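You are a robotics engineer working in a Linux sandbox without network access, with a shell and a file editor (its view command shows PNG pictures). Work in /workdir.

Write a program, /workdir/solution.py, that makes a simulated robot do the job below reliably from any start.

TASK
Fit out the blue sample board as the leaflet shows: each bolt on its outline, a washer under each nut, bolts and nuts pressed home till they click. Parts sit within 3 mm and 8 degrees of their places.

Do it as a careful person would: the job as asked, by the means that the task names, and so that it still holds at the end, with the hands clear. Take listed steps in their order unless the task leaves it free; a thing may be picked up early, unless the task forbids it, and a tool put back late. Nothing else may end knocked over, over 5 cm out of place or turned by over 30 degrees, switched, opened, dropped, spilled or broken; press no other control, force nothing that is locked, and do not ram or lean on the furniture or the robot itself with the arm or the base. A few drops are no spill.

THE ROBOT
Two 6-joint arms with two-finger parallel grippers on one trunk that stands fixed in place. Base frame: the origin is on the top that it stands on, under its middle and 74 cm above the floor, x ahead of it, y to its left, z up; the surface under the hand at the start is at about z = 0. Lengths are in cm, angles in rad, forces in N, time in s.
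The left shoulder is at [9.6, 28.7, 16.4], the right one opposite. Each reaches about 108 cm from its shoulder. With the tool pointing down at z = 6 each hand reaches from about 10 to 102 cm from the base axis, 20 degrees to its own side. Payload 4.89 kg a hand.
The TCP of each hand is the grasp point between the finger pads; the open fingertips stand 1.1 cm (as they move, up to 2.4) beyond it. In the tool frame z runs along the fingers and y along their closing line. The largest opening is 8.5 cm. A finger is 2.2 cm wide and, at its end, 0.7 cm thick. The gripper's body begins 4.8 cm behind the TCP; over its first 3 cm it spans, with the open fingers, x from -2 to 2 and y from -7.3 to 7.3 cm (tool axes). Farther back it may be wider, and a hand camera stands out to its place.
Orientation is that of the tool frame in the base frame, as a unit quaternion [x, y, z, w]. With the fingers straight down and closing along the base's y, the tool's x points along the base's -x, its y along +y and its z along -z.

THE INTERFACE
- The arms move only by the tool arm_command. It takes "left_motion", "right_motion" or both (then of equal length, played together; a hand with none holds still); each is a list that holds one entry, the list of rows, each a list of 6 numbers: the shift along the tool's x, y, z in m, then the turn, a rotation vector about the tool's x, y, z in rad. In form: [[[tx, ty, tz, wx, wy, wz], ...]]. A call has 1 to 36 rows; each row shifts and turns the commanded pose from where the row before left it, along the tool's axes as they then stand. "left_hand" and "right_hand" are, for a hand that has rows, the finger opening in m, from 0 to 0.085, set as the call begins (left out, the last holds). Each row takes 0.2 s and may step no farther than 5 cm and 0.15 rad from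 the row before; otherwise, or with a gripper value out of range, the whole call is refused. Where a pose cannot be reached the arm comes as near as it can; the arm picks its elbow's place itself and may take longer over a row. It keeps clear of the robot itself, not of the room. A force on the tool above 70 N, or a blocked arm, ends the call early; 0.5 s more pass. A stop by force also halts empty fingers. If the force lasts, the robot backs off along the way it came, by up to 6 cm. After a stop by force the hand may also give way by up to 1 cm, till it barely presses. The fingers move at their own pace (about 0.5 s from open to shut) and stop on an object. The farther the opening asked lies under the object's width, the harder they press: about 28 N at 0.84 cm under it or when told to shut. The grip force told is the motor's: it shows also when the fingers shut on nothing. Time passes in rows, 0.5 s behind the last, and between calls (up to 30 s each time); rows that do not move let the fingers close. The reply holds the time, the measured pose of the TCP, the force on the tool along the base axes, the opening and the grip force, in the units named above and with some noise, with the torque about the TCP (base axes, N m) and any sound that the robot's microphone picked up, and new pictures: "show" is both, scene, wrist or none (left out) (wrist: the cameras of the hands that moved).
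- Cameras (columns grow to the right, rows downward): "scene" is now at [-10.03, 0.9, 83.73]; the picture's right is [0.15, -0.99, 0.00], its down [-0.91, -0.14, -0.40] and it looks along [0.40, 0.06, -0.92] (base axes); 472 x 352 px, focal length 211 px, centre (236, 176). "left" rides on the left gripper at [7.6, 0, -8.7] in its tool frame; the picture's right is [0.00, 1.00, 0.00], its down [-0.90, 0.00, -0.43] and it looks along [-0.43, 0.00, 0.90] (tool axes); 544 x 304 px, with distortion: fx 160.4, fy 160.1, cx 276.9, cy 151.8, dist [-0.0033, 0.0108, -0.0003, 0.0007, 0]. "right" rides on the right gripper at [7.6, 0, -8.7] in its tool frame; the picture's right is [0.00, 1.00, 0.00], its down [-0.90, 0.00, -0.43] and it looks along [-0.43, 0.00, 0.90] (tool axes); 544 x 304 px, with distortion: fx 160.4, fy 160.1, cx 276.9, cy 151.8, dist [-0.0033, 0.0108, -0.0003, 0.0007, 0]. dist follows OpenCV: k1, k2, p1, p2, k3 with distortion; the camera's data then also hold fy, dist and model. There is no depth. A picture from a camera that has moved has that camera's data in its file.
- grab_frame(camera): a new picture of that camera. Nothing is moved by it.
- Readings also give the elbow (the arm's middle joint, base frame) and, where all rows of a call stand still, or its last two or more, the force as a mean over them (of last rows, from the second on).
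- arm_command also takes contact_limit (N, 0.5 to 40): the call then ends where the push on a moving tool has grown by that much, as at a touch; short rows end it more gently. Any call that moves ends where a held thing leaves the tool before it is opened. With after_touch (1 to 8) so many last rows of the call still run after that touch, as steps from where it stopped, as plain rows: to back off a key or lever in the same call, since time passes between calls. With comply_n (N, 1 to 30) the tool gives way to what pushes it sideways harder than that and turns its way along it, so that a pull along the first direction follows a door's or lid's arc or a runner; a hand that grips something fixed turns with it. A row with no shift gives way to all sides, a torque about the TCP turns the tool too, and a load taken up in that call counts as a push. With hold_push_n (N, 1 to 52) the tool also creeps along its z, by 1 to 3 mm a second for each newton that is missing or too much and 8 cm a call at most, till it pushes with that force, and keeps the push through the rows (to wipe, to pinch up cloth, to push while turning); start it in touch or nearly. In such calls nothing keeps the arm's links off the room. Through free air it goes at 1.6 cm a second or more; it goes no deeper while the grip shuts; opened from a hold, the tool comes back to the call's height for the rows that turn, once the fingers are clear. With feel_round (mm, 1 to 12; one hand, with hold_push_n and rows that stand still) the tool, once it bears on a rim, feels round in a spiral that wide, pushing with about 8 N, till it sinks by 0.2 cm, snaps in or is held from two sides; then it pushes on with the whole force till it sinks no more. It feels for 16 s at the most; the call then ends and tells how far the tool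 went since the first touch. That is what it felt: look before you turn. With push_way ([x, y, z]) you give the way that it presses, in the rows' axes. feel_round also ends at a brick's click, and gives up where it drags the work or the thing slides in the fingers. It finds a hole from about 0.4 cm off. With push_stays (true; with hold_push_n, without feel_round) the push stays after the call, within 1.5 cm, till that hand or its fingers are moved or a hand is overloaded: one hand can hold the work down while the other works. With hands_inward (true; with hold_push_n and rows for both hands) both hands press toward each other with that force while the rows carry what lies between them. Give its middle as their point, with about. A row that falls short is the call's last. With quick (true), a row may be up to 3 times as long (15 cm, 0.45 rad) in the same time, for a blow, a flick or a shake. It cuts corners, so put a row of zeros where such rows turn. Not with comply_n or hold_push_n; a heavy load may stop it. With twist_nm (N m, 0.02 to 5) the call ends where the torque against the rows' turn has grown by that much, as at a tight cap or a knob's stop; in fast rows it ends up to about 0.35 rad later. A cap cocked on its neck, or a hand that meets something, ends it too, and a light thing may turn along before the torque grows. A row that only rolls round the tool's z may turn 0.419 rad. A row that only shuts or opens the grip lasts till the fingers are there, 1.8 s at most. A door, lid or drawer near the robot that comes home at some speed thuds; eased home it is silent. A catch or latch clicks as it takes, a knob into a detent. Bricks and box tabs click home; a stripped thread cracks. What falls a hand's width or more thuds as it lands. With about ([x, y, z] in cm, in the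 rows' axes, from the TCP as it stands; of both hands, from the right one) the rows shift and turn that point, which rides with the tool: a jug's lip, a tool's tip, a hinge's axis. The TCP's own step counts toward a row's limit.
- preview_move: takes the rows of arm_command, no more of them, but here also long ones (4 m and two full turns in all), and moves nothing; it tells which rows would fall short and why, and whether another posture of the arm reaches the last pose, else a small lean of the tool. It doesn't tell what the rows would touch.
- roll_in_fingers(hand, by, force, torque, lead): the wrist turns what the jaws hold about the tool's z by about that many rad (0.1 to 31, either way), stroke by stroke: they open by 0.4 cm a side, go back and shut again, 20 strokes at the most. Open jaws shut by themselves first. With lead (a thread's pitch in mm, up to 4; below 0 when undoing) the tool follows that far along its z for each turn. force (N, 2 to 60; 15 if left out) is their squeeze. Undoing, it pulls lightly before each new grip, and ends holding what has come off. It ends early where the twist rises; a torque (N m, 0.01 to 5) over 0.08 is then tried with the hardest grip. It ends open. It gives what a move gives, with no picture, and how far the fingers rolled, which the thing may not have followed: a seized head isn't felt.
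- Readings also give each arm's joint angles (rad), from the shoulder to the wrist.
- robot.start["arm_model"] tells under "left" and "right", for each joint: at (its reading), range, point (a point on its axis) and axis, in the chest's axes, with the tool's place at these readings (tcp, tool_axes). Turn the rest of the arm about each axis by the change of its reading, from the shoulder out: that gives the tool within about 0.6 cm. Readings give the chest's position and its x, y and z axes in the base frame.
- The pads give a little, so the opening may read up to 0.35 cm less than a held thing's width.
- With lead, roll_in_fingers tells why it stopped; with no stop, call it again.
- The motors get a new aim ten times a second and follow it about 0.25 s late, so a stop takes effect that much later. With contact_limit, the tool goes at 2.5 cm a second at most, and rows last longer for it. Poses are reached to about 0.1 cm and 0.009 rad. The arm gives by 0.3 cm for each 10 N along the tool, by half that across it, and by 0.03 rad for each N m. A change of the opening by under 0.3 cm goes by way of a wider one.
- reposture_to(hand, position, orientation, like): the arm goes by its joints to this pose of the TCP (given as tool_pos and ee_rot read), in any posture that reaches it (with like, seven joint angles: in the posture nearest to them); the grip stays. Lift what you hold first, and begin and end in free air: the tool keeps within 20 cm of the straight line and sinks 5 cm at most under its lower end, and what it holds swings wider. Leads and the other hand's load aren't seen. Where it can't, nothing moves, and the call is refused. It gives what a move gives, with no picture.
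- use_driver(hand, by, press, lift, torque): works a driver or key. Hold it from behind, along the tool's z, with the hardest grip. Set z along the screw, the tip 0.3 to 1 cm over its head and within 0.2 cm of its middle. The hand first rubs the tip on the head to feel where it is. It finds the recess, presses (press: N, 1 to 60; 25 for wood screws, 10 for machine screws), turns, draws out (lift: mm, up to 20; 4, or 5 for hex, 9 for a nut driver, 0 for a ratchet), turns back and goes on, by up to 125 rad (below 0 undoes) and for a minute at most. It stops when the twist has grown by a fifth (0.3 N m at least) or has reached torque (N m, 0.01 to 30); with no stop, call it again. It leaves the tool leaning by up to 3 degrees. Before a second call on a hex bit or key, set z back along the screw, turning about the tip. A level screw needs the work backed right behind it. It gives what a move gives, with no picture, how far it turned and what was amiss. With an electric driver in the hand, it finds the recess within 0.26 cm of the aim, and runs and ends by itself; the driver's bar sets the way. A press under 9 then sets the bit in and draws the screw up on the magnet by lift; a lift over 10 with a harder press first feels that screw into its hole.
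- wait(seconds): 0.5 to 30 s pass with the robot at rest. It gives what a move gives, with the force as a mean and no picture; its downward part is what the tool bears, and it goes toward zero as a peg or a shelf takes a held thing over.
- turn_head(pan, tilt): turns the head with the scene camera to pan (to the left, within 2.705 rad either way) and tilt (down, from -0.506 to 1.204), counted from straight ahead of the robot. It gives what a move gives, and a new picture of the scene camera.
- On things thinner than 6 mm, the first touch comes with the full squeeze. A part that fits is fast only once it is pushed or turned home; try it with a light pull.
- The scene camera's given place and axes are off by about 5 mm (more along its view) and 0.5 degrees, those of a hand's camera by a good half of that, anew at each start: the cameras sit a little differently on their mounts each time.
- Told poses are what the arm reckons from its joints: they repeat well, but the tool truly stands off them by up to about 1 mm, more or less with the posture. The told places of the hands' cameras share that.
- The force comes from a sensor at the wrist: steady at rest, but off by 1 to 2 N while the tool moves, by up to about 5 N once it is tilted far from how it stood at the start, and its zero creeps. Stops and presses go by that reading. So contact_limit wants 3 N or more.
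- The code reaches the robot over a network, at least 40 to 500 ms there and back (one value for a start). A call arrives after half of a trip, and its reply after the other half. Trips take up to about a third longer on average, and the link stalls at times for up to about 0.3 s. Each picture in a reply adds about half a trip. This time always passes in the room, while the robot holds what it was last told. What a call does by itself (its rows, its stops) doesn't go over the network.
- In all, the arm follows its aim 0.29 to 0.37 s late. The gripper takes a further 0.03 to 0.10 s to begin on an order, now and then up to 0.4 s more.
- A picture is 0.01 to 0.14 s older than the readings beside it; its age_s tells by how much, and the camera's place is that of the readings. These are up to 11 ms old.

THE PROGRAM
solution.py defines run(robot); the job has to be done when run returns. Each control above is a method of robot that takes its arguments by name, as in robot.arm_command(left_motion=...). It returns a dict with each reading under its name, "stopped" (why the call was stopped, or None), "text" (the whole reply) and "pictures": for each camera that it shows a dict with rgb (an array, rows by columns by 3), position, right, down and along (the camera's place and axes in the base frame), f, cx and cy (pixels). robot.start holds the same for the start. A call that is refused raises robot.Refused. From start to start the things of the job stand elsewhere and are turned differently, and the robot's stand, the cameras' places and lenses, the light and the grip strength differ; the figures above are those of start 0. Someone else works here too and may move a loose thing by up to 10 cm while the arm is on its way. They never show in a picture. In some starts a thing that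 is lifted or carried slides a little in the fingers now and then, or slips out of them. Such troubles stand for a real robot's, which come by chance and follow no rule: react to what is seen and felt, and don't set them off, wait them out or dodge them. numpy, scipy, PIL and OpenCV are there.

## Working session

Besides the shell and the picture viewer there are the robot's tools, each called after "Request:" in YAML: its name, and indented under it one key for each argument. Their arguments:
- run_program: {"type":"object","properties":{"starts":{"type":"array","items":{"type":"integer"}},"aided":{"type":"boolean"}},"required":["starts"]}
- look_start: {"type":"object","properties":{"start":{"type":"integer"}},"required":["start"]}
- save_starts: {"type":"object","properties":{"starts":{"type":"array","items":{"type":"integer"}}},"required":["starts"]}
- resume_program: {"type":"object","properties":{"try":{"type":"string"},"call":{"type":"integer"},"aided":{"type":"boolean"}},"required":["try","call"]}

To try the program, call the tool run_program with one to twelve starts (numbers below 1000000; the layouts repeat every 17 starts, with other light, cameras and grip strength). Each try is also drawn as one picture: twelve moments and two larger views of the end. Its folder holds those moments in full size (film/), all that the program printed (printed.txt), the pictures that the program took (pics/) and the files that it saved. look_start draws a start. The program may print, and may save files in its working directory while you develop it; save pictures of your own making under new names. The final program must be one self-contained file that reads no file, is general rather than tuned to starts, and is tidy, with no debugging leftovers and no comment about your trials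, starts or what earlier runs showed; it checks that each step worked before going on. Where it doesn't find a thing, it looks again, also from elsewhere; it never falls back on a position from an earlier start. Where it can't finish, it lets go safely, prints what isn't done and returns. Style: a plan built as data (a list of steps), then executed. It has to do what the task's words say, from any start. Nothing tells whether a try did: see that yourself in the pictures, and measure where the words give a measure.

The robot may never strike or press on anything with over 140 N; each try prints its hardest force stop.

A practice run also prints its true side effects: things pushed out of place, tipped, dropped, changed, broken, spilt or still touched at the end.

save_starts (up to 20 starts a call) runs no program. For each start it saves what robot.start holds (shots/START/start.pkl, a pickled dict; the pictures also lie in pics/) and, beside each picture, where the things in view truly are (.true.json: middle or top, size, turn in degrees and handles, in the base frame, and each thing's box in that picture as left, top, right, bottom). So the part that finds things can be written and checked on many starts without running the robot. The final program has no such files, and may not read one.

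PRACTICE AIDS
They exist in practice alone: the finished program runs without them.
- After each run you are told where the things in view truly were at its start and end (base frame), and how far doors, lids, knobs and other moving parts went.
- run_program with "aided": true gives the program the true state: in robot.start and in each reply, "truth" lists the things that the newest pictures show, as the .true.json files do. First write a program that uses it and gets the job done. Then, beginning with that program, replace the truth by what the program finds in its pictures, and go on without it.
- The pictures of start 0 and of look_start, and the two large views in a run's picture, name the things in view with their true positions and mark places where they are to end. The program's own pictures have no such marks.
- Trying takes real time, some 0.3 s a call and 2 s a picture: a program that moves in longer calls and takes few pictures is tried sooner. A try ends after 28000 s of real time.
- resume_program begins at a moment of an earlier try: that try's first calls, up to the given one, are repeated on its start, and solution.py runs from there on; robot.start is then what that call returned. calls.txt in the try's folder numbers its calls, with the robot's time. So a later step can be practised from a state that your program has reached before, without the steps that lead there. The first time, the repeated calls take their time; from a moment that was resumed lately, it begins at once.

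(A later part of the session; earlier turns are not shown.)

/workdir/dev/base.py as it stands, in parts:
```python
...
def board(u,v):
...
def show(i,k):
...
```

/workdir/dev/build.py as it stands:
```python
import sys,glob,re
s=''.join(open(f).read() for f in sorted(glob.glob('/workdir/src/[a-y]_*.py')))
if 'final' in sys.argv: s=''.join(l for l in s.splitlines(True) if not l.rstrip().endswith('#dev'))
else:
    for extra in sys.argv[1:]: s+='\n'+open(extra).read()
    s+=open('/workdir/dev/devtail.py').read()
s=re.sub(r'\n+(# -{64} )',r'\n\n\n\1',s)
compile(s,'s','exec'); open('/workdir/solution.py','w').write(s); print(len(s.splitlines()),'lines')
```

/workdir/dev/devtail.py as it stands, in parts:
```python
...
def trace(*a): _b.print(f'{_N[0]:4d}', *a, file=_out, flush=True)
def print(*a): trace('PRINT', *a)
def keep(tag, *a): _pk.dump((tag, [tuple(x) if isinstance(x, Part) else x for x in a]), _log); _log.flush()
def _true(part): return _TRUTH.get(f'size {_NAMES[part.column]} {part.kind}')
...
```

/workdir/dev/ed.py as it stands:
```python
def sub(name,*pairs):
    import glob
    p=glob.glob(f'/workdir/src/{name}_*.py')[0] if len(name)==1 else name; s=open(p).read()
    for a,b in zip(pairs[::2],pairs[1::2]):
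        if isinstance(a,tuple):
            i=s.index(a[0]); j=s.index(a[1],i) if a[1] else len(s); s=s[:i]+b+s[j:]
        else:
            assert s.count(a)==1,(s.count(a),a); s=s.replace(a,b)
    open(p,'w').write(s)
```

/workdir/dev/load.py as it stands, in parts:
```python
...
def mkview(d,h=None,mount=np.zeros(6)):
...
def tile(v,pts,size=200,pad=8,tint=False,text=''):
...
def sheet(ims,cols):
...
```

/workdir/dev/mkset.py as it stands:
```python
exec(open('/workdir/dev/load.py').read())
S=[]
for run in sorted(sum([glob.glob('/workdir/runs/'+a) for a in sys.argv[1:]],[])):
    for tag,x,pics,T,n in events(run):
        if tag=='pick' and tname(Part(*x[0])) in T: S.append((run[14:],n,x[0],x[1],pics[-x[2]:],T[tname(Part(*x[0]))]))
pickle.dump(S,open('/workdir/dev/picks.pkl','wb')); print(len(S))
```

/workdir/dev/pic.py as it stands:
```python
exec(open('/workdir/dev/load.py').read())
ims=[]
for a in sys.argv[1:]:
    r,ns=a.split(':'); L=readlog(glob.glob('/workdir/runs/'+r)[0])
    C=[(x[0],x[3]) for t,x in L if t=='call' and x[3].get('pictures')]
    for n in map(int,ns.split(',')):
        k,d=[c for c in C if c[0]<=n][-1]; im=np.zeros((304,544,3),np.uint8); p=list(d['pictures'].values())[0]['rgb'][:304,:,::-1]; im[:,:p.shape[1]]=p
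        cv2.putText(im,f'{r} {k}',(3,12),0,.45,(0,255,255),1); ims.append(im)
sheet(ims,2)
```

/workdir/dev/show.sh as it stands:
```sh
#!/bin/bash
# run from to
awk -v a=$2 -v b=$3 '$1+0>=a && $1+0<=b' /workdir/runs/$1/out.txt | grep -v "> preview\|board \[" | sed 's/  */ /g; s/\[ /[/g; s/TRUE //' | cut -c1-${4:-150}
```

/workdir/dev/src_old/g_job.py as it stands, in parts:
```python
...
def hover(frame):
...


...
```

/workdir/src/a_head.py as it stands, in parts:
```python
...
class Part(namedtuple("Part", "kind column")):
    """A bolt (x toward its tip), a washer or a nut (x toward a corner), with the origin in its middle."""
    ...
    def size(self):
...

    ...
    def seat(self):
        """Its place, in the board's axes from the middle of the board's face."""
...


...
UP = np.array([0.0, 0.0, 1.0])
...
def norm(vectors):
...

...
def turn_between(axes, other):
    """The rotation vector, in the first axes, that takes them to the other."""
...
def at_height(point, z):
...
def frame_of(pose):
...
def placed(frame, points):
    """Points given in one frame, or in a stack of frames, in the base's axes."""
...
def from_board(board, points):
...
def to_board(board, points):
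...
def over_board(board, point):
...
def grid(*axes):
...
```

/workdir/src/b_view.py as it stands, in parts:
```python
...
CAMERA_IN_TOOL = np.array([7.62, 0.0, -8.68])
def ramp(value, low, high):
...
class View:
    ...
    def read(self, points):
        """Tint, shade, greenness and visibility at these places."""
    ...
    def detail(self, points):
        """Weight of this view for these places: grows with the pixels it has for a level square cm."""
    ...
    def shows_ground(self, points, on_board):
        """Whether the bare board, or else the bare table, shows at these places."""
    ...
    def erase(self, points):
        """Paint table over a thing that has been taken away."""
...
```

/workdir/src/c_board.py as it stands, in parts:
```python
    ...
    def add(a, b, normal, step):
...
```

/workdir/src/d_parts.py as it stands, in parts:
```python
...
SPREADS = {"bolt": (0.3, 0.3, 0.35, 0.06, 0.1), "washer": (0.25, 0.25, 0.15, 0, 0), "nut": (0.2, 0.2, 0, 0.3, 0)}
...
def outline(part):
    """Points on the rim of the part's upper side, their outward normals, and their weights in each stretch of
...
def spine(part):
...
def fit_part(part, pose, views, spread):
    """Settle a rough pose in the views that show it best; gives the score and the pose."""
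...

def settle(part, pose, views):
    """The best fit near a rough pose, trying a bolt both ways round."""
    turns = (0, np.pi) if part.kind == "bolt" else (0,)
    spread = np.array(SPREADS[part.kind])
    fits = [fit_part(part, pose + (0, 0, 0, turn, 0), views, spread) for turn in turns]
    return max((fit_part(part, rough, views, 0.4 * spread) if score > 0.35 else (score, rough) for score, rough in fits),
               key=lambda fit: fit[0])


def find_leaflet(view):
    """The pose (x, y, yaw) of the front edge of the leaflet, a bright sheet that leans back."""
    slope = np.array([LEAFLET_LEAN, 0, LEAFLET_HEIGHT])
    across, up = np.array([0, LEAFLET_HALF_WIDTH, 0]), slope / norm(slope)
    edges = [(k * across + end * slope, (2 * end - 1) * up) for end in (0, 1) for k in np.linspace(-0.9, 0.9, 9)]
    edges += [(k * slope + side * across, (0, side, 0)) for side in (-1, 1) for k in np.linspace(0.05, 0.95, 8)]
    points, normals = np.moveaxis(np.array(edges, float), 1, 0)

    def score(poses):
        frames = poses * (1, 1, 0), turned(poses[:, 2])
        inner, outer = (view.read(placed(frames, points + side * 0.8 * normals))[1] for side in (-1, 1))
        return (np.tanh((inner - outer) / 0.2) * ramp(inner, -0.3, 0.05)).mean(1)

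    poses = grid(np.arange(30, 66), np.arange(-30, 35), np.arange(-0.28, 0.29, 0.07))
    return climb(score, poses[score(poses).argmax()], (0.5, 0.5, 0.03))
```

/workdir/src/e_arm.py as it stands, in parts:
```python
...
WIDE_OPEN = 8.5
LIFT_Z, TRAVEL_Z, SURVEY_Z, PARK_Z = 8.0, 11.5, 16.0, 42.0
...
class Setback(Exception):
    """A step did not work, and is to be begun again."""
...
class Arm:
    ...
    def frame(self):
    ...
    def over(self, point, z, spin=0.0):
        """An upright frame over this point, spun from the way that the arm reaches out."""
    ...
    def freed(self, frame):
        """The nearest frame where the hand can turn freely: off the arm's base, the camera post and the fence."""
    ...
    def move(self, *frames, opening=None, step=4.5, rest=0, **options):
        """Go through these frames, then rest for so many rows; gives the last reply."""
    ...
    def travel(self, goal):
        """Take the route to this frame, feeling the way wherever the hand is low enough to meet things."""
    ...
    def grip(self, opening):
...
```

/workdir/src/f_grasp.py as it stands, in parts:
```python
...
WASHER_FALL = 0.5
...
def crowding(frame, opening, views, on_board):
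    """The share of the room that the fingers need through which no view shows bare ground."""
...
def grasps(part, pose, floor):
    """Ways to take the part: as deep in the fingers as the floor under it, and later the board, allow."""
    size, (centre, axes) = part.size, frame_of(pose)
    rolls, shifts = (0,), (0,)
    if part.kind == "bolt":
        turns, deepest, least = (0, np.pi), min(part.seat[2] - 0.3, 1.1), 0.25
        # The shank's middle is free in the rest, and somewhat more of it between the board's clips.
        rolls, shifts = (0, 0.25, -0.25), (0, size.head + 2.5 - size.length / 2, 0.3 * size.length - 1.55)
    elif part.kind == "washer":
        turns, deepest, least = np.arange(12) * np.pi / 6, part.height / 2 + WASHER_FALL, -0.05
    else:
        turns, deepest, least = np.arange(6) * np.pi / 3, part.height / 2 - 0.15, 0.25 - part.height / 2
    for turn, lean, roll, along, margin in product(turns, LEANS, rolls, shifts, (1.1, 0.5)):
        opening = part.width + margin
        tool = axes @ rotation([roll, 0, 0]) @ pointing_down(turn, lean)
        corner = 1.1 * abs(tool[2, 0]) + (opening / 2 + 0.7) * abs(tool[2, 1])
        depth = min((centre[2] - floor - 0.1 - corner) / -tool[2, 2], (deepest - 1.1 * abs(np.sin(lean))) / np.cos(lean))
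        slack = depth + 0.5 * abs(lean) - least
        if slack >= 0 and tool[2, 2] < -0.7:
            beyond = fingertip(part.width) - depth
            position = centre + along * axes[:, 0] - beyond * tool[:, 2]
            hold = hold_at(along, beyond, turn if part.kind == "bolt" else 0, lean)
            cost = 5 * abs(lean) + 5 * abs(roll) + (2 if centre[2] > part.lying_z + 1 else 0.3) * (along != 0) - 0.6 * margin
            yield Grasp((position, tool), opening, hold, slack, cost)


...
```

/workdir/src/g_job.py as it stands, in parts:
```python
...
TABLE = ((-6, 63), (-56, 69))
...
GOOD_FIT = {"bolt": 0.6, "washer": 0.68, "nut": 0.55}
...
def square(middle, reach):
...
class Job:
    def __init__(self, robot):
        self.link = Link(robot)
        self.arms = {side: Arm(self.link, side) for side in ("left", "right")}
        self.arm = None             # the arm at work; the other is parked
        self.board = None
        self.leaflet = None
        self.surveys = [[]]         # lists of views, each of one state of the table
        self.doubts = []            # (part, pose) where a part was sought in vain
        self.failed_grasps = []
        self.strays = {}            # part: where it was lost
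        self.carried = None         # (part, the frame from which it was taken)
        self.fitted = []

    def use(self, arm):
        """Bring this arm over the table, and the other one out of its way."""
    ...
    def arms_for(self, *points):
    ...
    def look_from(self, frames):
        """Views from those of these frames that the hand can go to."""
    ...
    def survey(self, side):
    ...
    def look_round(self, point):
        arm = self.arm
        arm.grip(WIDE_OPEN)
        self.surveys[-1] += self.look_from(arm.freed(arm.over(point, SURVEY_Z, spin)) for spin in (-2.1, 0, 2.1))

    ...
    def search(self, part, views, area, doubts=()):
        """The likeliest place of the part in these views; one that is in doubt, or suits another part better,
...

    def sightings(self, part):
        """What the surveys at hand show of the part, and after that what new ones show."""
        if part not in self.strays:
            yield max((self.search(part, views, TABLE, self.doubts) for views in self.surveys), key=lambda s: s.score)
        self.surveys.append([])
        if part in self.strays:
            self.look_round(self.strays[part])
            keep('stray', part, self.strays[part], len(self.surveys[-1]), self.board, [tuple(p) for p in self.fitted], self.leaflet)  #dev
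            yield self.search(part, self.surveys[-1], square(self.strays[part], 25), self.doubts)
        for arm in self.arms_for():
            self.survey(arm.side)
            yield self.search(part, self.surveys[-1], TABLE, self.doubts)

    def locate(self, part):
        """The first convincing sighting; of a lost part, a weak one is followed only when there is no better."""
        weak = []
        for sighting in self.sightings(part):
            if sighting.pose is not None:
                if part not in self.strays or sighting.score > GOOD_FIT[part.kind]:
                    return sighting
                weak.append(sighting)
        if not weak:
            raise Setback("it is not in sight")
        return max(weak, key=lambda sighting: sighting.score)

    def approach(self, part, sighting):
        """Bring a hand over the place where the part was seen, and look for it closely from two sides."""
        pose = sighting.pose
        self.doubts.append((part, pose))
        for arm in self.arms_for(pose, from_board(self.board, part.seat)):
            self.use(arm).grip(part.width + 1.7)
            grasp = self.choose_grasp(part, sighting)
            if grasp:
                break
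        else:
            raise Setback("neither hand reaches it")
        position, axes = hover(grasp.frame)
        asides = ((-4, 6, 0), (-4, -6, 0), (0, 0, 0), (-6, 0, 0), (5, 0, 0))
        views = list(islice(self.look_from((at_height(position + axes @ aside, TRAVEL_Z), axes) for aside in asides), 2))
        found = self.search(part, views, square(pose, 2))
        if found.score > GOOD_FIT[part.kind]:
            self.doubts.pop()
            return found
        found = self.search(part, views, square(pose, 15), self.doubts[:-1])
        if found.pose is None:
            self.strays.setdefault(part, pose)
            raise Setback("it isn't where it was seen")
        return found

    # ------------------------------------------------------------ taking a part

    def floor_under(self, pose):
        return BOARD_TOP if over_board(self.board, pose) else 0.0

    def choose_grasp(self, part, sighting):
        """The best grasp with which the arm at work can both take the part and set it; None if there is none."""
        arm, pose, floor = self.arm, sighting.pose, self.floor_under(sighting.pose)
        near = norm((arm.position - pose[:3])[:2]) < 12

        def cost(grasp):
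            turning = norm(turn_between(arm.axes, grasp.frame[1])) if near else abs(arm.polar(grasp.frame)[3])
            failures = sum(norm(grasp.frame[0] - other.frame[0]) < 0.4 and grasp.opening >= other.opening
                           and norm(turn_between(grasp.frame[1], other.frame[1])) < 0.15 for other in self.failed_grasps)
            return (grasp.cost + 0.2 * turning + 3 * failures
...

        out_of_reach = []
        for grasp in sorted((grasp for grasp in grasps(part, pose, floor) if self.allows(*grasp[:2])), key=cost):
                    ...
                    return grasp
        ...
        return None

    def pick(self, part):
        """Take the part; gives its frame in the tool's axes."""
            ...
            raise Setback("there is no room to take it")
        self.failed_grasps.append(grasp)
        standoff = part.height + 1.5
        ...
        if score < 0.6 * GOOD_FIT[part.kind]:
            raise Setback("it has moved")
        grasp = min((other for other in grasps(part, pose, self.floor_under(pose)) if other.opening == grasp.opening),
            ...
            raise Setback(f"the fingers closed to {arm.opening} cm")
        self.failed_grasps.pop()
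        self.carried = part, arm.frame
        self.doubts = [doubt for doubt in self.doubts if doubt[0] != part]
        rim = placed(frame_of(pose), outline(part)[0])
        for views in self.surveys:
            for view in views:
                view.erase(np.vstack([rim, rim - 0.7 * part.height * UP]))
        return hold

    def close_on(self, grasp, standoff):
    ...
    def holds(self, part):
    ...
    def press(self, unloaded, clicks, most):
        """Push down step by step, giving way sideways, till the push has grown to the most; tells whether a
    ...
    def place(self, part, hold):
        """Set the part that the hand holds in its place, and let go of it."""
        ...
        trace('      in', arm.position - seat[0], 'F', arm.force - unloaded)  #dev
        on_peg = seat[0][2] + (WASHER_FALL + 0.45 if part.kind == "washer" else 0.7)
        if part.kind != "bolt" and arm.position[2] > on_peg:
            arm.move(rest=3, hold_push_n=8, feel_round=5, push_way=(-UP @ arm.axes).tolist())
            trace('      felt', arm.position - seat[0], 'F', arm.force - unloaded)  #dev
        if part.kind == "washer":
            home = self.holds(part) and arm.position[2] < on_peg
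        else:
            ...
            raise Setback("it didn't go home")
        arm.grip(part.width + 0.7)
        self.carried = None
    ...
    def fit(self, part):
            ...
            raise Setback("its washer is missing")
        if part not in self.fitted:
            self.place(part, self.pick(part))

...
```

```bash
cd /workdir && dev/show.sh 013_start6 168 200 | head -9;  dev/show.sh 013_start6 575 615 | head -14; cat > dev/t18.py <<'E'
exec(open('/workdir/dev/load.py').read())
S=pickle.load(open('/workdir/dev/picks.pkl','rb')); ims=[]
for a in sys.argv[1:]:
  for run,n,p,pose,pics,t in S:
    if f'{run}:{n}'==a:
        p=Part(*p); V=[mkview(*q) for q in pics]; s,q=settle(p,pose,V); print(q,t)
        for v in V[-3:]:
            pts=placed(frame_of(q),outline(p)[0]); ims+=[tile(v,pts,200,14),tile(v,pts,200,14,tint=True)]
sheet(ims,6)
E
python3 dev/t18.py 013_start6:184; cp v/a.png v/b.png; python3 dev/pic.py 013_start6:590,610; python3 -c "
import cv2,numpy as np
a=cv2.imread('v/a.png');b=cv2.imread('v/b.png');cv2.imwrite('v/a.png',np.vstack([cv2.copyMakeBorder(a,0,0,0,112,0),b]))"
```

```text
 173 grasp left -0.02 [0.7 36.34 3.74 -0.72 0.24 0. ] 2.7 [0. 0. 1.29] 0
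 179 candidate 0.85 rival 0.54 doubt 0.0 [42.31 55.43 1.5 3.09 -0.1 ] err [-0.01 0.07 -0.1 ] yaw -3 tilt 31
 181 grasp left -0.63 [0.7 36.48 2.78 -0.76 0.1 0. ] 2.7 [0. 0. 1.29] 0
 184 exact 0.72 [42.33 55.44 1.55 3.08 -0.11] err [-0.03 0.06 -0.05] yaw -3 tilt 31
 190 grip 1.53 miss [-0.02 0.04 0.04] F [-0.2 0.3 1. ]
 198 over seat [0.07 -0.39 2.62] yaw 0.0 tilt 31 F [-0.6 -0.2 -1. ]
 576 done 0 seat [0.01 0.04 0.03] yaw 68.0 tilt 0
 576 fit the M24 nut
 576 candidate 0.58 rival 0.45 doubt 0.0 [9.15 -2.79 0.95 0.25 0. ] err [-0.03 -0.29 -0.05] yaw 2 tilt 0
 579 grasp left -0.41 [-1.2 42.88 2.41 0.4 0. 0. ] 4.7 [0. 0. 1.46] 0
 585 candidate 0.67 rival 0.60 doubt 0.0 [9.06 -2.57 0.95 0.17 0. ] err [-0.05 -0.06 -0.05] yaw -2 tilt 0
 587 grasp left -0.64 [-1.2 42.64 2.41 0.32 0. 0. ] 4.7 [0. 0. 1.46] 0
 590 exact 0.10 [9.06 -2.54 0.95 0.17 0. ] err [-0.05 -0.04 -0.05] yaw -2 tilt 0
 590 PRINT fit the M24 nut: it has moved
 595 candidate 0.58 rival 0.45 doubt 0.0 [9.15 -2.79 0.95 0.25 0. ] err [-0.03 -0.29 -0.05] yaw 2 tilt 0
 598 grasp left -0.12 [-1.2 42.88 2.41 0.4 0. 0. ] 4.1 [0. 0. 1.46] 0
 604 candidate 0.67 rival 0.59 doubt 0.0 [9.06 -2.59 0.95 0.15 0. ] err [-0.05 -0.09 -0.05] yaw -3 tilt 0
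 606 grasp left -0.47 [-1.2 42.66 2.41 1.35 0. 0. ] 4.7 [0. 0. 1.46] 0
 609 exact 0.73 [9.05 -2.61 0.95 0.19 0. ] err [-0.07 -0.1 -0.05] yaw -1 tilt 0
[42.484 55.413  1.523  6.221 -0.052] {'name': 'size sixteen bolt', 'centre': [42.3, 55.5, 1.6], 'size': [2.4, 8.0, 2.8], 'yaw': 90.0, 'tilt': 31, 'foot_top_z': [-0.6, 3.8]}
```

View /workdir/v/a.png

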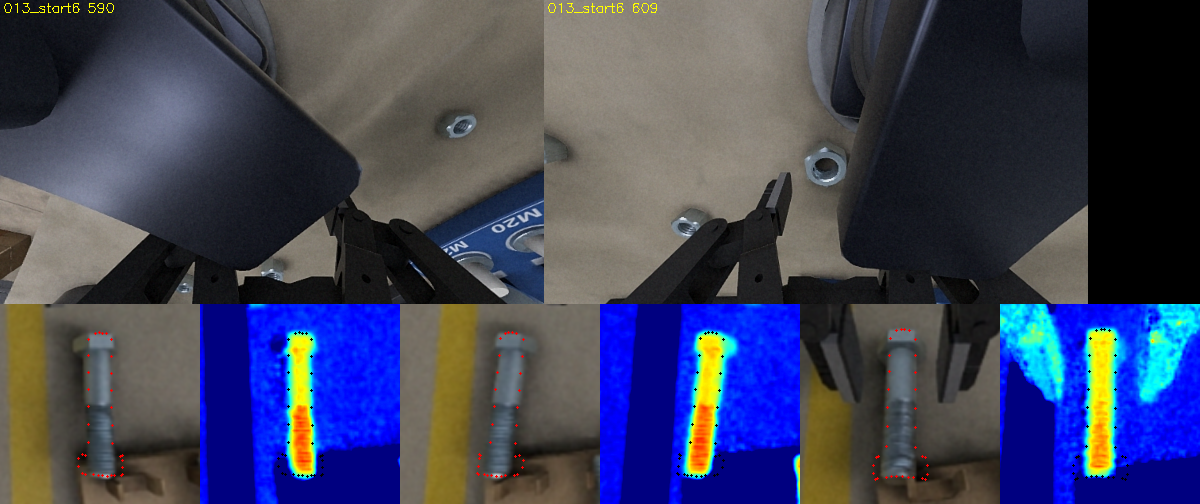

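```bash
cd /workdir && python3 dev/mkset.py '008*' '012*' '013*' && cat > dev/t19.py <<'E'
exec(open('/workdir/dev/load.py').read())
S=pickle.load(open('/workdir/dev/picks.pkl','rb')); seen=set(); R=[]; prof={c:[] for c in range(5)}
for run,n,p,pose,pics,t in S:
    p=Part(*p)
    if p.kind!='bolt' or (run,p) in seen: continue
    seen.add((run,p)); V=[mkview(*q) for q in pics]; s,q=fit_part(p,pose,V,.4*np.array(SPREADS['bolt']))
    if s<.65: continue
    L=p.size.length; pts=placed(frame_of(q),grid(np.linspace(-.45,.45,19)*L,np.array([-.15,0,.15])*p.width,[.45*p.width]))
    A=[]
    for v in V[:2]:
        a=np.array(v.read(pts)).reshape(4,19,3).mean(2); a[:3,a[3]<1]=np.nan; A.append(a[:2])
    a=np.nanmean(A,0); prof[p.column].append(a-np.nanmean(a,1,keepdims=True))
    R.append([p.column,*(np.nanmean(a[:,13:18],1)-np.nanmean(a[:,1:6],1))])
R=np.array(R)
for c in range(5):
    r=R[R[:,0]==c]; print(c,len(r),'tint',np.nanpercentile(r[:,1],[0,10,50,100]),'shade',np.nanpercentile(r[:,2],[0,50,90,100]))
    print('   ',(np.nanmean(prof[c],0)[0]*100).round().astype(int))
E
python3 dev/t19.py 2>/dev/null
```

```text
367
0 20 tint [-0.008 -0.     0.011  0.04 ] shade [-0.367 -0.24  -0.167 -0.117]
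    [ 1  1  0  0 -1 -1  0 -1 -1 -1 -2 -1  1  2  1  2  1  1 -3]
1 20 tint [-0.007  0.006  0.049  0.095] shade [-0.521 -0.224 -0.086 -0.023]
    [ 0  0 -1 -2 -2 -2 -2 -2 -2 -2 -3  1  3  3  3  3  3  3 -2]
2 21 tint [-0.023  0.006  0.054  0.089] shade [-0.349 -0.235 -0.008  0.14 ]
    [-2  0 -1 -2 -2 -2 -2 -2 -3 -1  3  3  3  3  3  3  3  3 -3]
3 22 tint [-0.018  0.025  0.048  0.098] shade [-0.488 -0.213 -0.008  0.282]
    [-3 -1 -2 -2 -3 -3 -3 -3 -3 -2  4  3  3  4  3  3  3  2 -3]
4 22 tint [-0.017  0.004  0.044  0.092] shade [-0.594 -0.234  0.258  0.352]
    [-3 -2 -2 -2 -2 -2 -2 -2 -2  4  4  3  3  3  3  2  2  2 -5]
```

```bash
cd /workdir && python3 - <<'E'
exec(open('/workdir/dev/ed.py').read())
sub('d',('def settle','def find_leaflet'),'''def thread_at_tip(part, pose, views):
    """From -1 to 1, whether the tip of a bolt in this pose looks darker and bluer than its neck, as a thread does."""
    contrasts = []
    for view in views:
        tint, shade, _, seen = view.read(placed(frame_of(pose), spine(part)))
        threaded = 6 * tint - shade
        contrasts.append((threaded[-8:].mean() - threaded[:8].mean(), seen.all() * view.detail(pose[:3])))
    contrast, weight = np.transpose(contrasts)
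    return np.tanh(4 * contrast @ weight / (weight.sum() + 1e-6))


def settle(part, pose, views):
    """The best fit near a rough pose, trying a bolt both ways round; gives the score and the pose."""
    def refine(start):
        spread = np.array(SPREADS[part.kind])
        score, rough = fit_part(part, start, views, spread)
        return fit_part(part, rough, views, 0.4 * spread) if score > 0.35 else (score, rough)

    if part.kind != "bolt":
        return refine(pose)
    return max(refine(pose), refine(pose * (1, 1, 1, 1, -1) + (0, 0, 0, np.pi, 0)),
               key=lambda fit: fit[0] + 0.04 * thread_at_tip(part, fit[1], views))


''')
sub('f','''turns, deepest, least = np.arange(6) * np.pi / 3, part.height / 2 - 0.15, 0.25 - part.height / 2''',
'''turns, deepest, least = np.arange(6) * np.pi / 3, 0.4 * part.height - 0.1, -0.05''')
sub('g',('    def sightings','    # ------------------------------------------------------------ taking'),'''    def sightings(self, part):
        """What the surveys at hand show of the part, and after that what new ones show."""
        yield max((self.search(part, views, TABLE, self.doubts) for views in self.surveys[:1] + self.surveys[1:][-2:]),
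                  key=lambda sighting: sighting.score)
        self.surveys.append([])
        for arm in self.arms_for():
            self.survey(arm.side)
            yield self.search(part, self.surveys[-1], TABLE, self.doubts)

    def locate(self, part):
        """Where the part seems to be. Once it has been lost or missed, a weak sighting is the last resort."""
        wary = part in self.strays or any(other == part for other, _ in self.doubts)
        found = []
        for sighting in self.sightings(part):
            if sighting.pose is not None:
                found.append(sighting)
                if not wary or sighting.score > GOOD_FIT[part.kind]:
                    break
        if not found:
            raise Setback("it is not in sight")
        return max(found, key=lambda sighting: sighting.score)

    def forget(self, part, pose):
        """Strike the part from the surveys at a place that it has left."""
        rim = placed(frame_of(pose), outline(part)[0])
        for views in self.surveys:
            for view in views:
                view.erase(np.vstack([rim, rim - 0.7 * part.height * UP]))

    def forget_if_gone(self, part, pose, views):
        rim = placed(frame_of(pose), outline(part)[0])
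        if any(view.shows_ground(rim, over_board(self.board, pose)).mean() > 0.7 for view in views):
            self.forget(part, pose)

    def approach(self, part, sighting):
        """Bring a hand over the place where the part was seen, and look for it closely from two sides."""
        pose = sighting.pose
        for arm in self.arms_for(pose, from_board(self.board, part.seat)):
            self.use(arm).grip(part.width + 1.7)
            grasp = self.choose_grasp(part, sighting)
            if grasp:
                break
        else:
            self.doubts.append((part, pose))
            raise Setback("neither hand reaches it")
        position, axes = hover(grasp.frame)
        asides = ((-4, 6, 0), (-4, -6, 0), (0, 0, 0), (-6, 0, 0), (5, 0, 0))
        views = list(islice(self.look_from((at_height(position + axes @ aside, TRAVEL_Z), axes) for aside in asides), 2))
        keep('close', part, pose, len(views), self.board, [tuple(p) for p in self.fitted], self.leaflet)  #dev
        found = self.search(part, views, square(pose, 2))
        if found.score < GOOD_FIT[part.kind]:
            found = max(found, self.search(part, views, square(pose, 15), self.doubts), key=lambda other: other.score)
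            self.doubts.append((part, pose))
            self.forget_if_gone(part, pose, views)
        if found.pose is None:
            raise Setback("it isn't where it was seen")
        return found

''',
'''            raise Setback("it has moved")''','''            self.forget_if_gone(part, sighting.pose, [view])
            raise Setback("it isn't under the hand")''',
('        self.failed_grasps.pop()','        return hold\n'),'''        self.carried = part, arm.frame
        self.doubts = [doubt for doubt in self.doubts if doubt[0] != part]
        self.forget(part, pose)
''',
'self.failed_grasps = []','self.tried = []             # (part, grasp)',
'self.failed_grasps.append(grasp)','self.tried.append((part, grasp))',
('            failures = sum(','        out_of_reach = []'),'''            repeats = sum(norm(grasp.frame[0] - other.frame[0]) < 0.4 and grasp.opening >= other.opening
                          and norm(turn_between(grasp.frame[1], other.frame[1])) < 0.15 for other in tried)
            by_post = ramp(norm(placed(grasp.frame, CAMERA_IN_TOOL)[0, :2]), 14, 6)
            return (grasp.cost + 0.2 * turning + 3 * repeats + by_post
                    + 4 * crowding(grasp.frame, grasp.opening, sighting.views, floor > 0))

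''',
'''        near = norm((arm.position - pose[:3])[:2]) < 12
''','''        near = norm((arm.position - pose[:3])[:2]) < 12
        tried = [grasp for other, grasp in self.tried if other == part]
''',
('        if part.kind == "washer":\n            home','        arm.grip(part.width + 0.7)'),'''        # A part that clicks may count as having left the fingers; one that is down without a click is pressed afterward.
        if part.kind != "washer" and (self.holds(part) or self.link.clicks > clicks):
            self.press(unloaded, clicks, 20)
        if self.link.clicks <= clicks and not (self.holds(part) and arm.position[2] < down):
            raise Setback("it didn't go home")
''',
'''        on_peg = seat[0][2] + (WASHER_FALL + 0.45 if part.kind == "washer" else 0.7)
        if part.kind != "bolt" and arm.position[2] > on_peg:''','''        down = seat[0][2] + (WASHER_FALL + 0.45 if part.kind == "washer" else 0.6)
        if part.kind != "bolt" and arm.position[2] > down:''',
'''        if part not in self.fitted:
            self.place(part, self.pick(part))''','''        if part in self.strays and self.strays[part] is not None:
            self.look_round(self.strays[part])
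            keep('stray', part, self.strays[part], len(self.surveys[-1]), self.board, [tuple(p) for p in self.fitted], self.leaflet)  #dev
            self.strays[part] = None
        if part not in self.fitted:
            self.place(part, self.pick(part))''',
'''        self.surveys[-1] += self.look_from(arm.freed(arm.over(point, SURVEY_Z, spin)) for spin in (-2.1, 0, 2.1))''',
'''        self.surveys.append(list(self.look_from(arm.freed(arm.over(point, SURVEY_Z, spin)) for spin in (-2.1, 0, 2.1))))''',
'''        arm = self.arm
        arm.grip(WIDE_OPEN)
''','''        arm = self.use(self.arms_for(point)[0])
        arm.grip(WIDE_OPEN)
''',
'# part: where it was lost','# part: where it was lost, or None once that place has been looked over')
E
sed -i '/A part that clicks may count/d; s/if part.kind != "washer" and (self.holds(part) or self.link.clicks > clicks):/if part.kind != "washer" and self.holds(part):/' src/g_job.py
cat > dev/x3.py <<'E'
# dev only: drop parts on purpose and photograph where they land
ATTEMPTS, PASSES = 2, 1
PLAN = [s for s in PLAN if s.action is not Job.count_clicks]
_place = Job.place; _rng = []
def _drop(self, part, hold):
    if not _rng: _rng.append(np.random.default_rng(int(self.board[0] * 1000)))
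    r, arm = _rng[0], self.arm
    if r.random() < 0.35: return _place(self, part, hold)
    p = from_board(self.board, (r.uniform(-16, 16), r.uniform(-9, 9), 0)) if r.random() < 0.65 else arm.position + r.uniform(-6, 6, 3)
    arm.travel(arm.freed(arm.over(p, TRAVEL_Z, r.uniform(-1.5, 1.5))))
    arm.grip(WIDE_OPEN); arm.move(rest=5); self.carried = None; at = arm.position
    self.look_round(at); t = _true(part)
    keep('stray', part, at, len(self.surveys[-1]), self.board, [tuple(p) for p in self.fitted], self.leaflet)
    self.surveys.pop(); arm = self.arm
    trace('DROP', part, to_board(self.board, at)[:2], over_board(self.board, at), 'went', np.array(t['centre'][:2]) - at[:2], 'z', t['centre'][2], 'tilt', t['tilt'])
    position, axes = arm.freed(arm.over(t['centre'], TRAVEL_Z, r.uniform(-1, 1))); arm.grip(part.width + 1.7)
    views = list(self.look_from((position + axes @ a, axes) for a in ((-4, 6, 0), (-4, -6, 0))))
    keep('close', part, np.array([*t['centre'], 0, 0]), len(views), self.board, [tuple(p) for p in self.fitted], self.leaflet)
Job.place = _drop
def _fit(self, part):
    if part not in self.fitted and part not in self.strays: self.place(part, self.pick(part))
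PLAN = [s._replace(action=_fit) if s.action is Job.fit else s for s in PLAN]
E
python3 dev/build.py dev/x3.py
```

```text
1439 lines
```

Request:
run_program:
  starts: [35,37,39,41,42,43]
  aided: true

```text
start 35: the program ran to its end; ended at 1236 s after 675 calls; force stops 0; side effects: none; picture: runs/014_start35/film.png
truly, at the start (base frame, cm): blue sample board middle [33.5, 12.7, 2.7], turned -93.0 degrees; size ten washer middle [42.1, -23.9, 2.7], turned -86.0 degrees; size twelve washer middle [41.5, -14.4, 2.7], turned -86.0 degrees; size sixteen washer middle [42.4, -28.7, 2.8], turned -86.0 degrees; size twenty washer middle [41.2, -9.6, 2.8], turned -86.0 degrees; size twenty-four washer middle [41.8, -19.1, 2.8], turned -86.0 degrees; size ten nut middle [53.0, -12.4, 0.4], turned 96.0 degrees; size ten bolt middle [36.8, 49.6, 2.3], turned -85.0 degrees; size twelve bolt middle [45.3, 42.8, 0.8], turned 156.0 degrees; size sixteen nut middle [48.5, -2.3, 0.7], turned 168.0 degrees; size sixteen bolt middle [36.2, 60.5, 1.0], turned -160.0 degrees; size twenty nut middle [12.3, -8.5, 0.8], turned -169.0 degrees; size twenty bolt middle [38.0, 34.7, 3.1], turned -85.0 degrees; size twenty-four nut middle [27.9, -8.2, 1.0], turned 80.0 degrees; leaflet middle [61.4, 13.0, 13.3], turned -90.0 degrees; washer board middle [41.8, -19.1, 1.6], turned -86.0 degrees
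truly, at the end (base frame, cm): blue sample board middle [33.5, 12.7, 2.7], turned -93.0 degrees; size twelve washer middle [34.9, -10.9, 0.1], turned 97.0 degrees; size sixteen washer middle [36.0, -24.3, 0.2], turned -71.0 degrees; size twenty washer middle [35.9, 18.7, 2.6], turned -94.0 degrees; size ten nut middle [29.2, 25.7, 2.7], turned 27.0 degrees; size ten bolt middle [43.2, 20.0, 2.8], turned -3.0 degrees; size twelve nut middle [28.9, 19.5, 2.9], turned -94.0 degrees; size twelve bolt middle [44.6, 39.1, 0.8], turned 153.0 degrees; size sixteen nut middle [35.9, 3.3, 2.8], turned 130.0 degrees; size sixteen bolt middle [40.5, 57.7, 1.0], turned 88.0 degrees; size twenty nut middle [31.3, 11.8, 3.2], turned -82.0 degrees; size twenty bolt middle [38.0, 34.3, 2.2], turned 0.0 degrees; size twenty-four nut middle [30.2, 9.4, 3.9], turned -14.0 degrees; size twenty-four bolt middle [30.0, 63.0, 1.5], turned -178.0 degrees; leaflet middle [61.4, 13.0, 13.3], turned -90.0 degrees; bolt rest middle [37.3, 44.4, 2.2], turned -85.0 degrees

start 37: the program ran to its end; ended at 1040 s after 727 calls; force stops 0; side effects: none; picture: runs/014_start37/film.png
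truly, at the start (base frame, cm): blue sample board middle [33.5, 3.0, 2.7], turned -90.0 degrees; size ten washer middle [37.9, -36.3, 2.7], turned -79.0 degrees; size twelve washer middle [36.0, -26.9, 2.7], turned -79.0 degrees; size sixteen washer middle [38.8, -41.0, 2.8], turned -79.0 degrees; size twenty washer middle [35.1, -22.1, 2.8], turned -79.0 degrees; size twenty-four washer middle [37.0, -31.6, 2.8], turned -79.0 degrees; size ten nut middle [46.9, -22.6, 0.4], turned 129.0 degrees; size ten bolt middle [35.5, 40.1, 2.3], turned -90.0 degrees; size twelve bolt middle [29.9, 21.7, 0.8], turned -96.0 degrees; size sixteen nut middle [56.4, -23.9, 0.7], turned 65.0 degrees; size sixteen bolt middle [41.1, 46.9, 1.0], turned 180.0 degrees; size twenty nut middle [15.2, -3.5, 0.8], turned -127.0 degrees; size twenty bolt middle [46.3, 30.7, 1.3], turned -88.0 degrees; size twenty-four nut middle [17.0, -18.7, 1.0], turned -112.0 degrees; size twenty-four bolt middle [27.1, 44.0, 1.7], turned 171.0 degrees; leaflet middle [61.4, 3.0, 13.3], turned -90.0 degrees
truly, at the end (base frame, cm): blue sample board middle [33.6, 3.0, 2.7], turned -90.0 degrees; size twelve washer middle [36.8, -24.9, 1.6], turned -86.0 degrees; size sixteen washer middle [42.4, 16.2, 2.3], turned 151.0 degrees; size twenty washer middle [36.6, -16.6, 0.2], turned -3.0 degrees; size twenty-four washer middle [36.9, -31.6, 2.8], turned -73.0 degrees; size ten nut middle [28.6, 15.7, 2.7], turned -150.0 degrees; size ten bolt middle [53.1, 38.5, 0.7], turned 22.0 degrees; size twelve bolt middle [29.9, 21.7, 0.8], turned -96.0 degrees; size sixteen nut middle [47.9, -24.5, 0.7], turned 5.0 degrees; size sixteen bolt middle [35.7, 12.3, 3.1], turned 169.0 degrees; size twenty nut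 middle [28.6, -2.9, 3.2], turned 150.0 degrees; size twenty bolt middle [31.4, 16.1, 3.4], turned 107.0 degrees; size twenty-four nut middle [41.5, 8.0, 3.1], turned -109.0 degrees; size twenty-four bolt middle [37.5, -9.1, 4.4], turned -90.0 degrees; leaflet middle [61.4, 3.0, 13.3], turned -90.0 degrees; bolt rest middle [35.8, 34.9, 2.2], turned -91.0 degrees

start 39: the program ran to its end; ended at 1543 s after 757 calls; force stops 0; side effects: none; picture: runs/014_start39/film.png
truly, at the start (base frame, cm): blue sample board middle [25.1, 2.5, 2.7], turned -4.0 degrees; size ten washer middle [38.4, -34.6, 2.7], turned -77.0 degrees; size twelve washer middle [36.4, -25.3, 2.7], turned -77.0 degrees; size sixteen washer middle [39.5, -39.3, 2.8], turned -77.0 degrees; size twenty washer middle [35.3, -20.6, 2.8], turned -77.0 degrees; size twenty-four washer middle [37.4, -30.0, 2.8], turned -77.0 degrees; size ten bolt middle [35.4, 40.5, 2.3], turned -94.0 degrees; size twelve bolt middle [26.9, 39.1, 0.8], turned -160.0 degrees; size sixteen nut middle [48.5, -42.3, 0.7], turned -10.0 degrees; size sixteen bolt middle [33.9, 49.9, 1.0], turned -58.0 degrees; size twenty nut middle [48.5, -28.3, 0.8], turned -91.0 degrees; size twenty bolt middle [22.5, 26.3, 1.3], turned 88.0 degrees; size twenty-four nut middle [25.9, -34.3, 1.0], turned 24.0 degrees; size twenty-four bolt middle [44.2, 21.8, 1.7], turned 168.0 degrees; leaflet middle [60.1, 0.4, 13.3], turned -94.0 degrees; washer board middle [37.4, -30.0, 1.6], turned -77.0 degrees
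truly, at the end (base frame, cm): blue sample board middle [25.0, 2.5, 2.7], turned -5.0 degrees; size ten washer middle [42.2, -29.6, 0.1], turned 34.0 degrees; size twelve washer middle [18.1, -1.9, 2.2], turned 99.0 degrees; size sixteen washer middle [36.0, 6.9, 2.3], turned -114.0 degrees; size twenty washer middle [36.5, -0.4, 2.3], turned -44.0 degrees; size twenty-four washer middle [23.0, -3.6, 3.4], turned 97.0 degrees; size ten nut middle [12.0, -1.4, 2.7], turned -124.0 degrees; size ten bolt middle [12.5, 5.5, 3.3], turned -5.0 degrees; size twelve nut middle [19.9, 5.2, 2.6], turned 20.0 degrees; size twelve bolt middle [21.6, 35.4, 0.8], turned 60.0 degrees; size sixteen nut middle [43.4, -4.6, 1.2], turned -80.0 degrees; size sixteen bolt middle [24.9, 5.1, 3.7], turned -5.0 degrees; size twenty nut middle [48.5, -28.3, 0.8], turned -91.0 degrees; size twenty bolt middle [31.2, 5.3, 4.0], turned -5.0 degrees; size twenty-four nut middle [25.9, -34.3, 1.0], turned 23.0 degrees; size twenty-four bolt middle [33.4, -1.1, 3.6], turned -13.0 degrees

start 41: the program ran to its end; ended at 1297 s after 741 calls; force stops 0; side effects: none; picture: runs/014_start41/film.png
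truly, at the start (base frame, cm): blue sample board middle [36.9, 8.1, 2.7], turned -95.0 degrees; size ten washer middle [43.4, -29.3, 2.7], turned -80.0 degrees; size twelve washer middle [41.8, -19.8, 2.7], turned -80.0 degrees; size sixteen washer middle [44.2, -34.0, 2.8], turned -80.0 degrees; size twenty washer middle [41.0, -15.1, 2.8], turned -80.0 degrees; size twenty-four washer middle [42.6, -24.6, 2.8], turned -80.0 degrees; size ten bolt middle [35.5, 45.1, 2.3], turned -90.0 degrees; size twelve bolt middle [43.5, 31.9, 0.8], turned -160.0 degrees; size sixteen nut middle [47.0, -40.4, 0.7], turned -179.0 degrees; size sixteen bolt middle [40.5, 54.2, 1.0], turned -113.0 degrees; size twenty nut middle [34.0, -40.3, 0.8], turned 9.0 degrees; size twenty bolt middle [26.7, 49.8, 1.3], turned -134.0 degrees; size twenty-four nut middle [10.0, -23.1, 1.0], turned 76.0 degrees; size twenty-four bolt middle [21.4, 37.0, 1.7], turned 63.0 degrees; leaflet middle [60.5, 7.9, 13.3], turned -90.0 degrees; washer board middle [42.6, -24.6, 1.6], turned -80.0 degrees
truly, at the end (base frame, cm): blue sample board middle [37.0, 8.0, 2.7], turned -95.0 degrees; size ten washer middle [43.3, -29.3, 2.7], turned -80.0 degrees; size twelve washer middle [41.0, 17.0, 2.2], turned 157.0 degrees; size sixteen washer middle [41.3, 11.9, 2.3], turned -10.0 degrees; size twenty washer middle [31.5, 2.5, 2.3], turned 10.0 degrees; size twenty-four washer middle [37.8, 17.6, 2.3], turned 35.0 degrees; size ten nut middle [33.2, 21.1, 2.7], turned -95.0 degrees; size ten bolt middle [45.8, 41.4, 0.7], turned 150.0 degrees; size twelve nut middle [32.6, 14.9, 2.9], turned -34.0 degrees; size twelve bolt middle [39.8, 14.3, 3.4], turned -95.0 degrees; size sixteen nut middle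 [47.0, -40.3, 0.7], turned -179.0 degrees; size sixteen bolt middle [29.2, 19.6, 2.9], turned -123.0 degrees; size twenty nut middle [34.0, -40.3, 0.8], turned 8.0 degrees; size twenty bolt middle [39.7, 1.8, 4.0], turned -95.0 degrees; size twenty-four nut middle [31.4, 6.2, 3.2], turned -108.0 degrees; size twenty-four bolt middle [25.4, 13.3, 2.7], turned 49.0 degrees

start 42: the program ran to its end; ended at 1197 s after 753 calls; force stops 0; side effects: none; picture: runs/014_start42/film.png
truly, at the start (base frame, cm): blue sample board middle [31.9, 2.5, 2.7], turned -91.0 degrees; size twelve washer middle [36.2, -26.0, 2.7], turned -83.0 degrees; size twenty washer middle [35.5, -21.3, 2.8], turned -83.0 degrees; size twenty-four washer middle [36.8, -30.8, 2.8], turned -83.0 degrees; size ten bolt middle [34.0, 39.9, 2.3], turned -92.0 degrees; size twelve bolt middle [45.6, 18.1, 0.8], turned 7.0 degrees; size sixteen bolt middle [45.1, 48.6, 1.0], turned -62.0 degrees; size twenty nut middle [57.6, -29.6, 0.8], turned -134.0 degrees; size twenty bolt middle [24.5, 35.2, 1.3], turned 14.0 degrees; size twenty-four bolt middle [47.2, 36.0, 1.7], turned -52.0 degrees; leaflet middle [59.9, -1.2, 13.3], turned -92.0 degrees; washer board middle [36.8, -30.8, 1.6], turned -83.0 degrees; bolt rest middle [33.8, 34.7, 2.2], turned -92.0 degrees
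truly, at the end (base frame, cm): blue sample board middle [32.0, 2.7, 2.7], turned -91.0 degrees; size ten washer middle [36.5, -13.0, 2.2], turned -124.0 degrees; size twenty washer middle [35.6, -21.3, 2.8], turned -83.0 degrees; size twenty-four washer middle [33.2, 4.6, 3.7], turned 33.0 degrees; size ten nut middle [19.2, -11.7, 0.9], turned -49.0 degrees; size ten bolt middle [36.6, 42.1, 1.8], turned -42.0 degrees; size twelve nut middle [29.6, -40.3, 0.5], turned -139.0 degrees; size twelve bolt middle [18.7, 3.4, 0.8], turned 20.0 degrees; size sixteen nut middle [9.3, -21.2, 0.7], turned 106.0 degrees; size sixteen bolt middle [42.3, 47.1, 1.0], turned 98.0 degrees; size twenty nut middle [26.9, -3.1, 3.2], turned -91.0 degrees; size twenty bolt middle [40.3, -5.9, 3.3], turned 112.0 degrees; size twenty-four nut middle [19.3, -36.7, 1.0], turned -120.0 degrees; size twenty-four bolt middle [28.0, 4.9, 4.1], turned -146.0 degrees; leaflet middle [59.9, -1.2, 13.3], turned -92.0 degrees; bolt rest middle [33.8, 34.6, 2.2], turned -92.0 degrees

start 43: the program ran to its end; ended at 1155 s after 726 calls; force stops 0; side effects: none; picture: runs/014_start43/film.png
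truly, at the start (base frame, cm): blue sample board middle [33.5, 3.0, 2.7], turned -90.0 degrees; size ten washer middle [45.3, -37.0, 2.7], turned -94.0 degrees; size twelve washer middle [46.1, -27.5, 2.7], turned -94.0 degrees; size sixteen washer middle [45.0, -41.8, 2.8], turned -94.0 degrees; size twenty washer middle [46.5, -22.7, 2.8], turned -94.0 degrees; size twenty-four washer middle [45.7, -32.3, 2.8], turned -94.0 degrees; size ten nut middle [33.5, -23.1, 0.4], turned -164.0 degrees; size ten bolt middle [34.7, 39.6, 2.3], turned -85.0 degrees; size twelve nut middle [48.3, -47.8, 0.5], turned 3.0 degrees; size twelve bolt middle [47.8, 44.6, 0.8], turned -32.0 degrees; size sixteen bolt middle [24.2, 41.6, 1.0], turned 158.0 degrees; size twenty nut middle [32.4, -18.2, 0.8], turned -63.0 degrees; size twenty bolt middle [46.7, 23.4, 1.3], turned -96.0 degrees; size twenty-four nut middle [17.0, -1.8, 1.0], turned 113.0 degrees; size twenty-four bolt middle [47.1, 32.2, 1.7], turned -121.0 degrees; washer board middle [45.7, -32.3, 1.6], turned -94.0 degrees
truly, at the end (base frame, cm): blue sample board middle [33.5, 3.1, 2.7], turned -90.0 degrees; size twelve washer middle [26.8, 2.5, 2.2], turned -126.0 degrees; size sixteen washer middle [45.4, -36.3, 3.0], turned -90.0 degrees; size twenty washer middle [40.7, -20.4, 0.2], turned -134.0 degrees; size twenty-four washer middle [39.3, -27.0, 0.2], turned -171.0 degrees; size ten nut middle [27.4, 12.5, 2.5], turned -138.0 degrees; size ten bolt middle [38.2, 37.8, 1.7], turned 174.0 degrees; size twelve nut middle [28.5, 9.6, 3.0], turned 31.0 degrees; size twelve bolt middle [35.7, 9.6, 3.4], turned -90.0 degrees; size sixteen nut middle [42.0, 16.3, 2.8], turned 82.0 degrees; size sixteen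 bolt middle [23.2, 40.0, 1.0], turned 81.0 degrees; size twenty nut middle [32.4, -18.2, 0.8], turned -65.0 degrees; size twenty bolt middle [26.4, -4.5, 3.1], turned 74.0 degrees; size twenty-four nut middle [20.9, -8.4, 1.0], turned 15.0 degrees; size twenty-four bolt middle [34.8, 0.4, 3.6], turned -11.0 degrees; leaflet middle [61.4, 3.0, 13.3], turned -90.0 degrees
```

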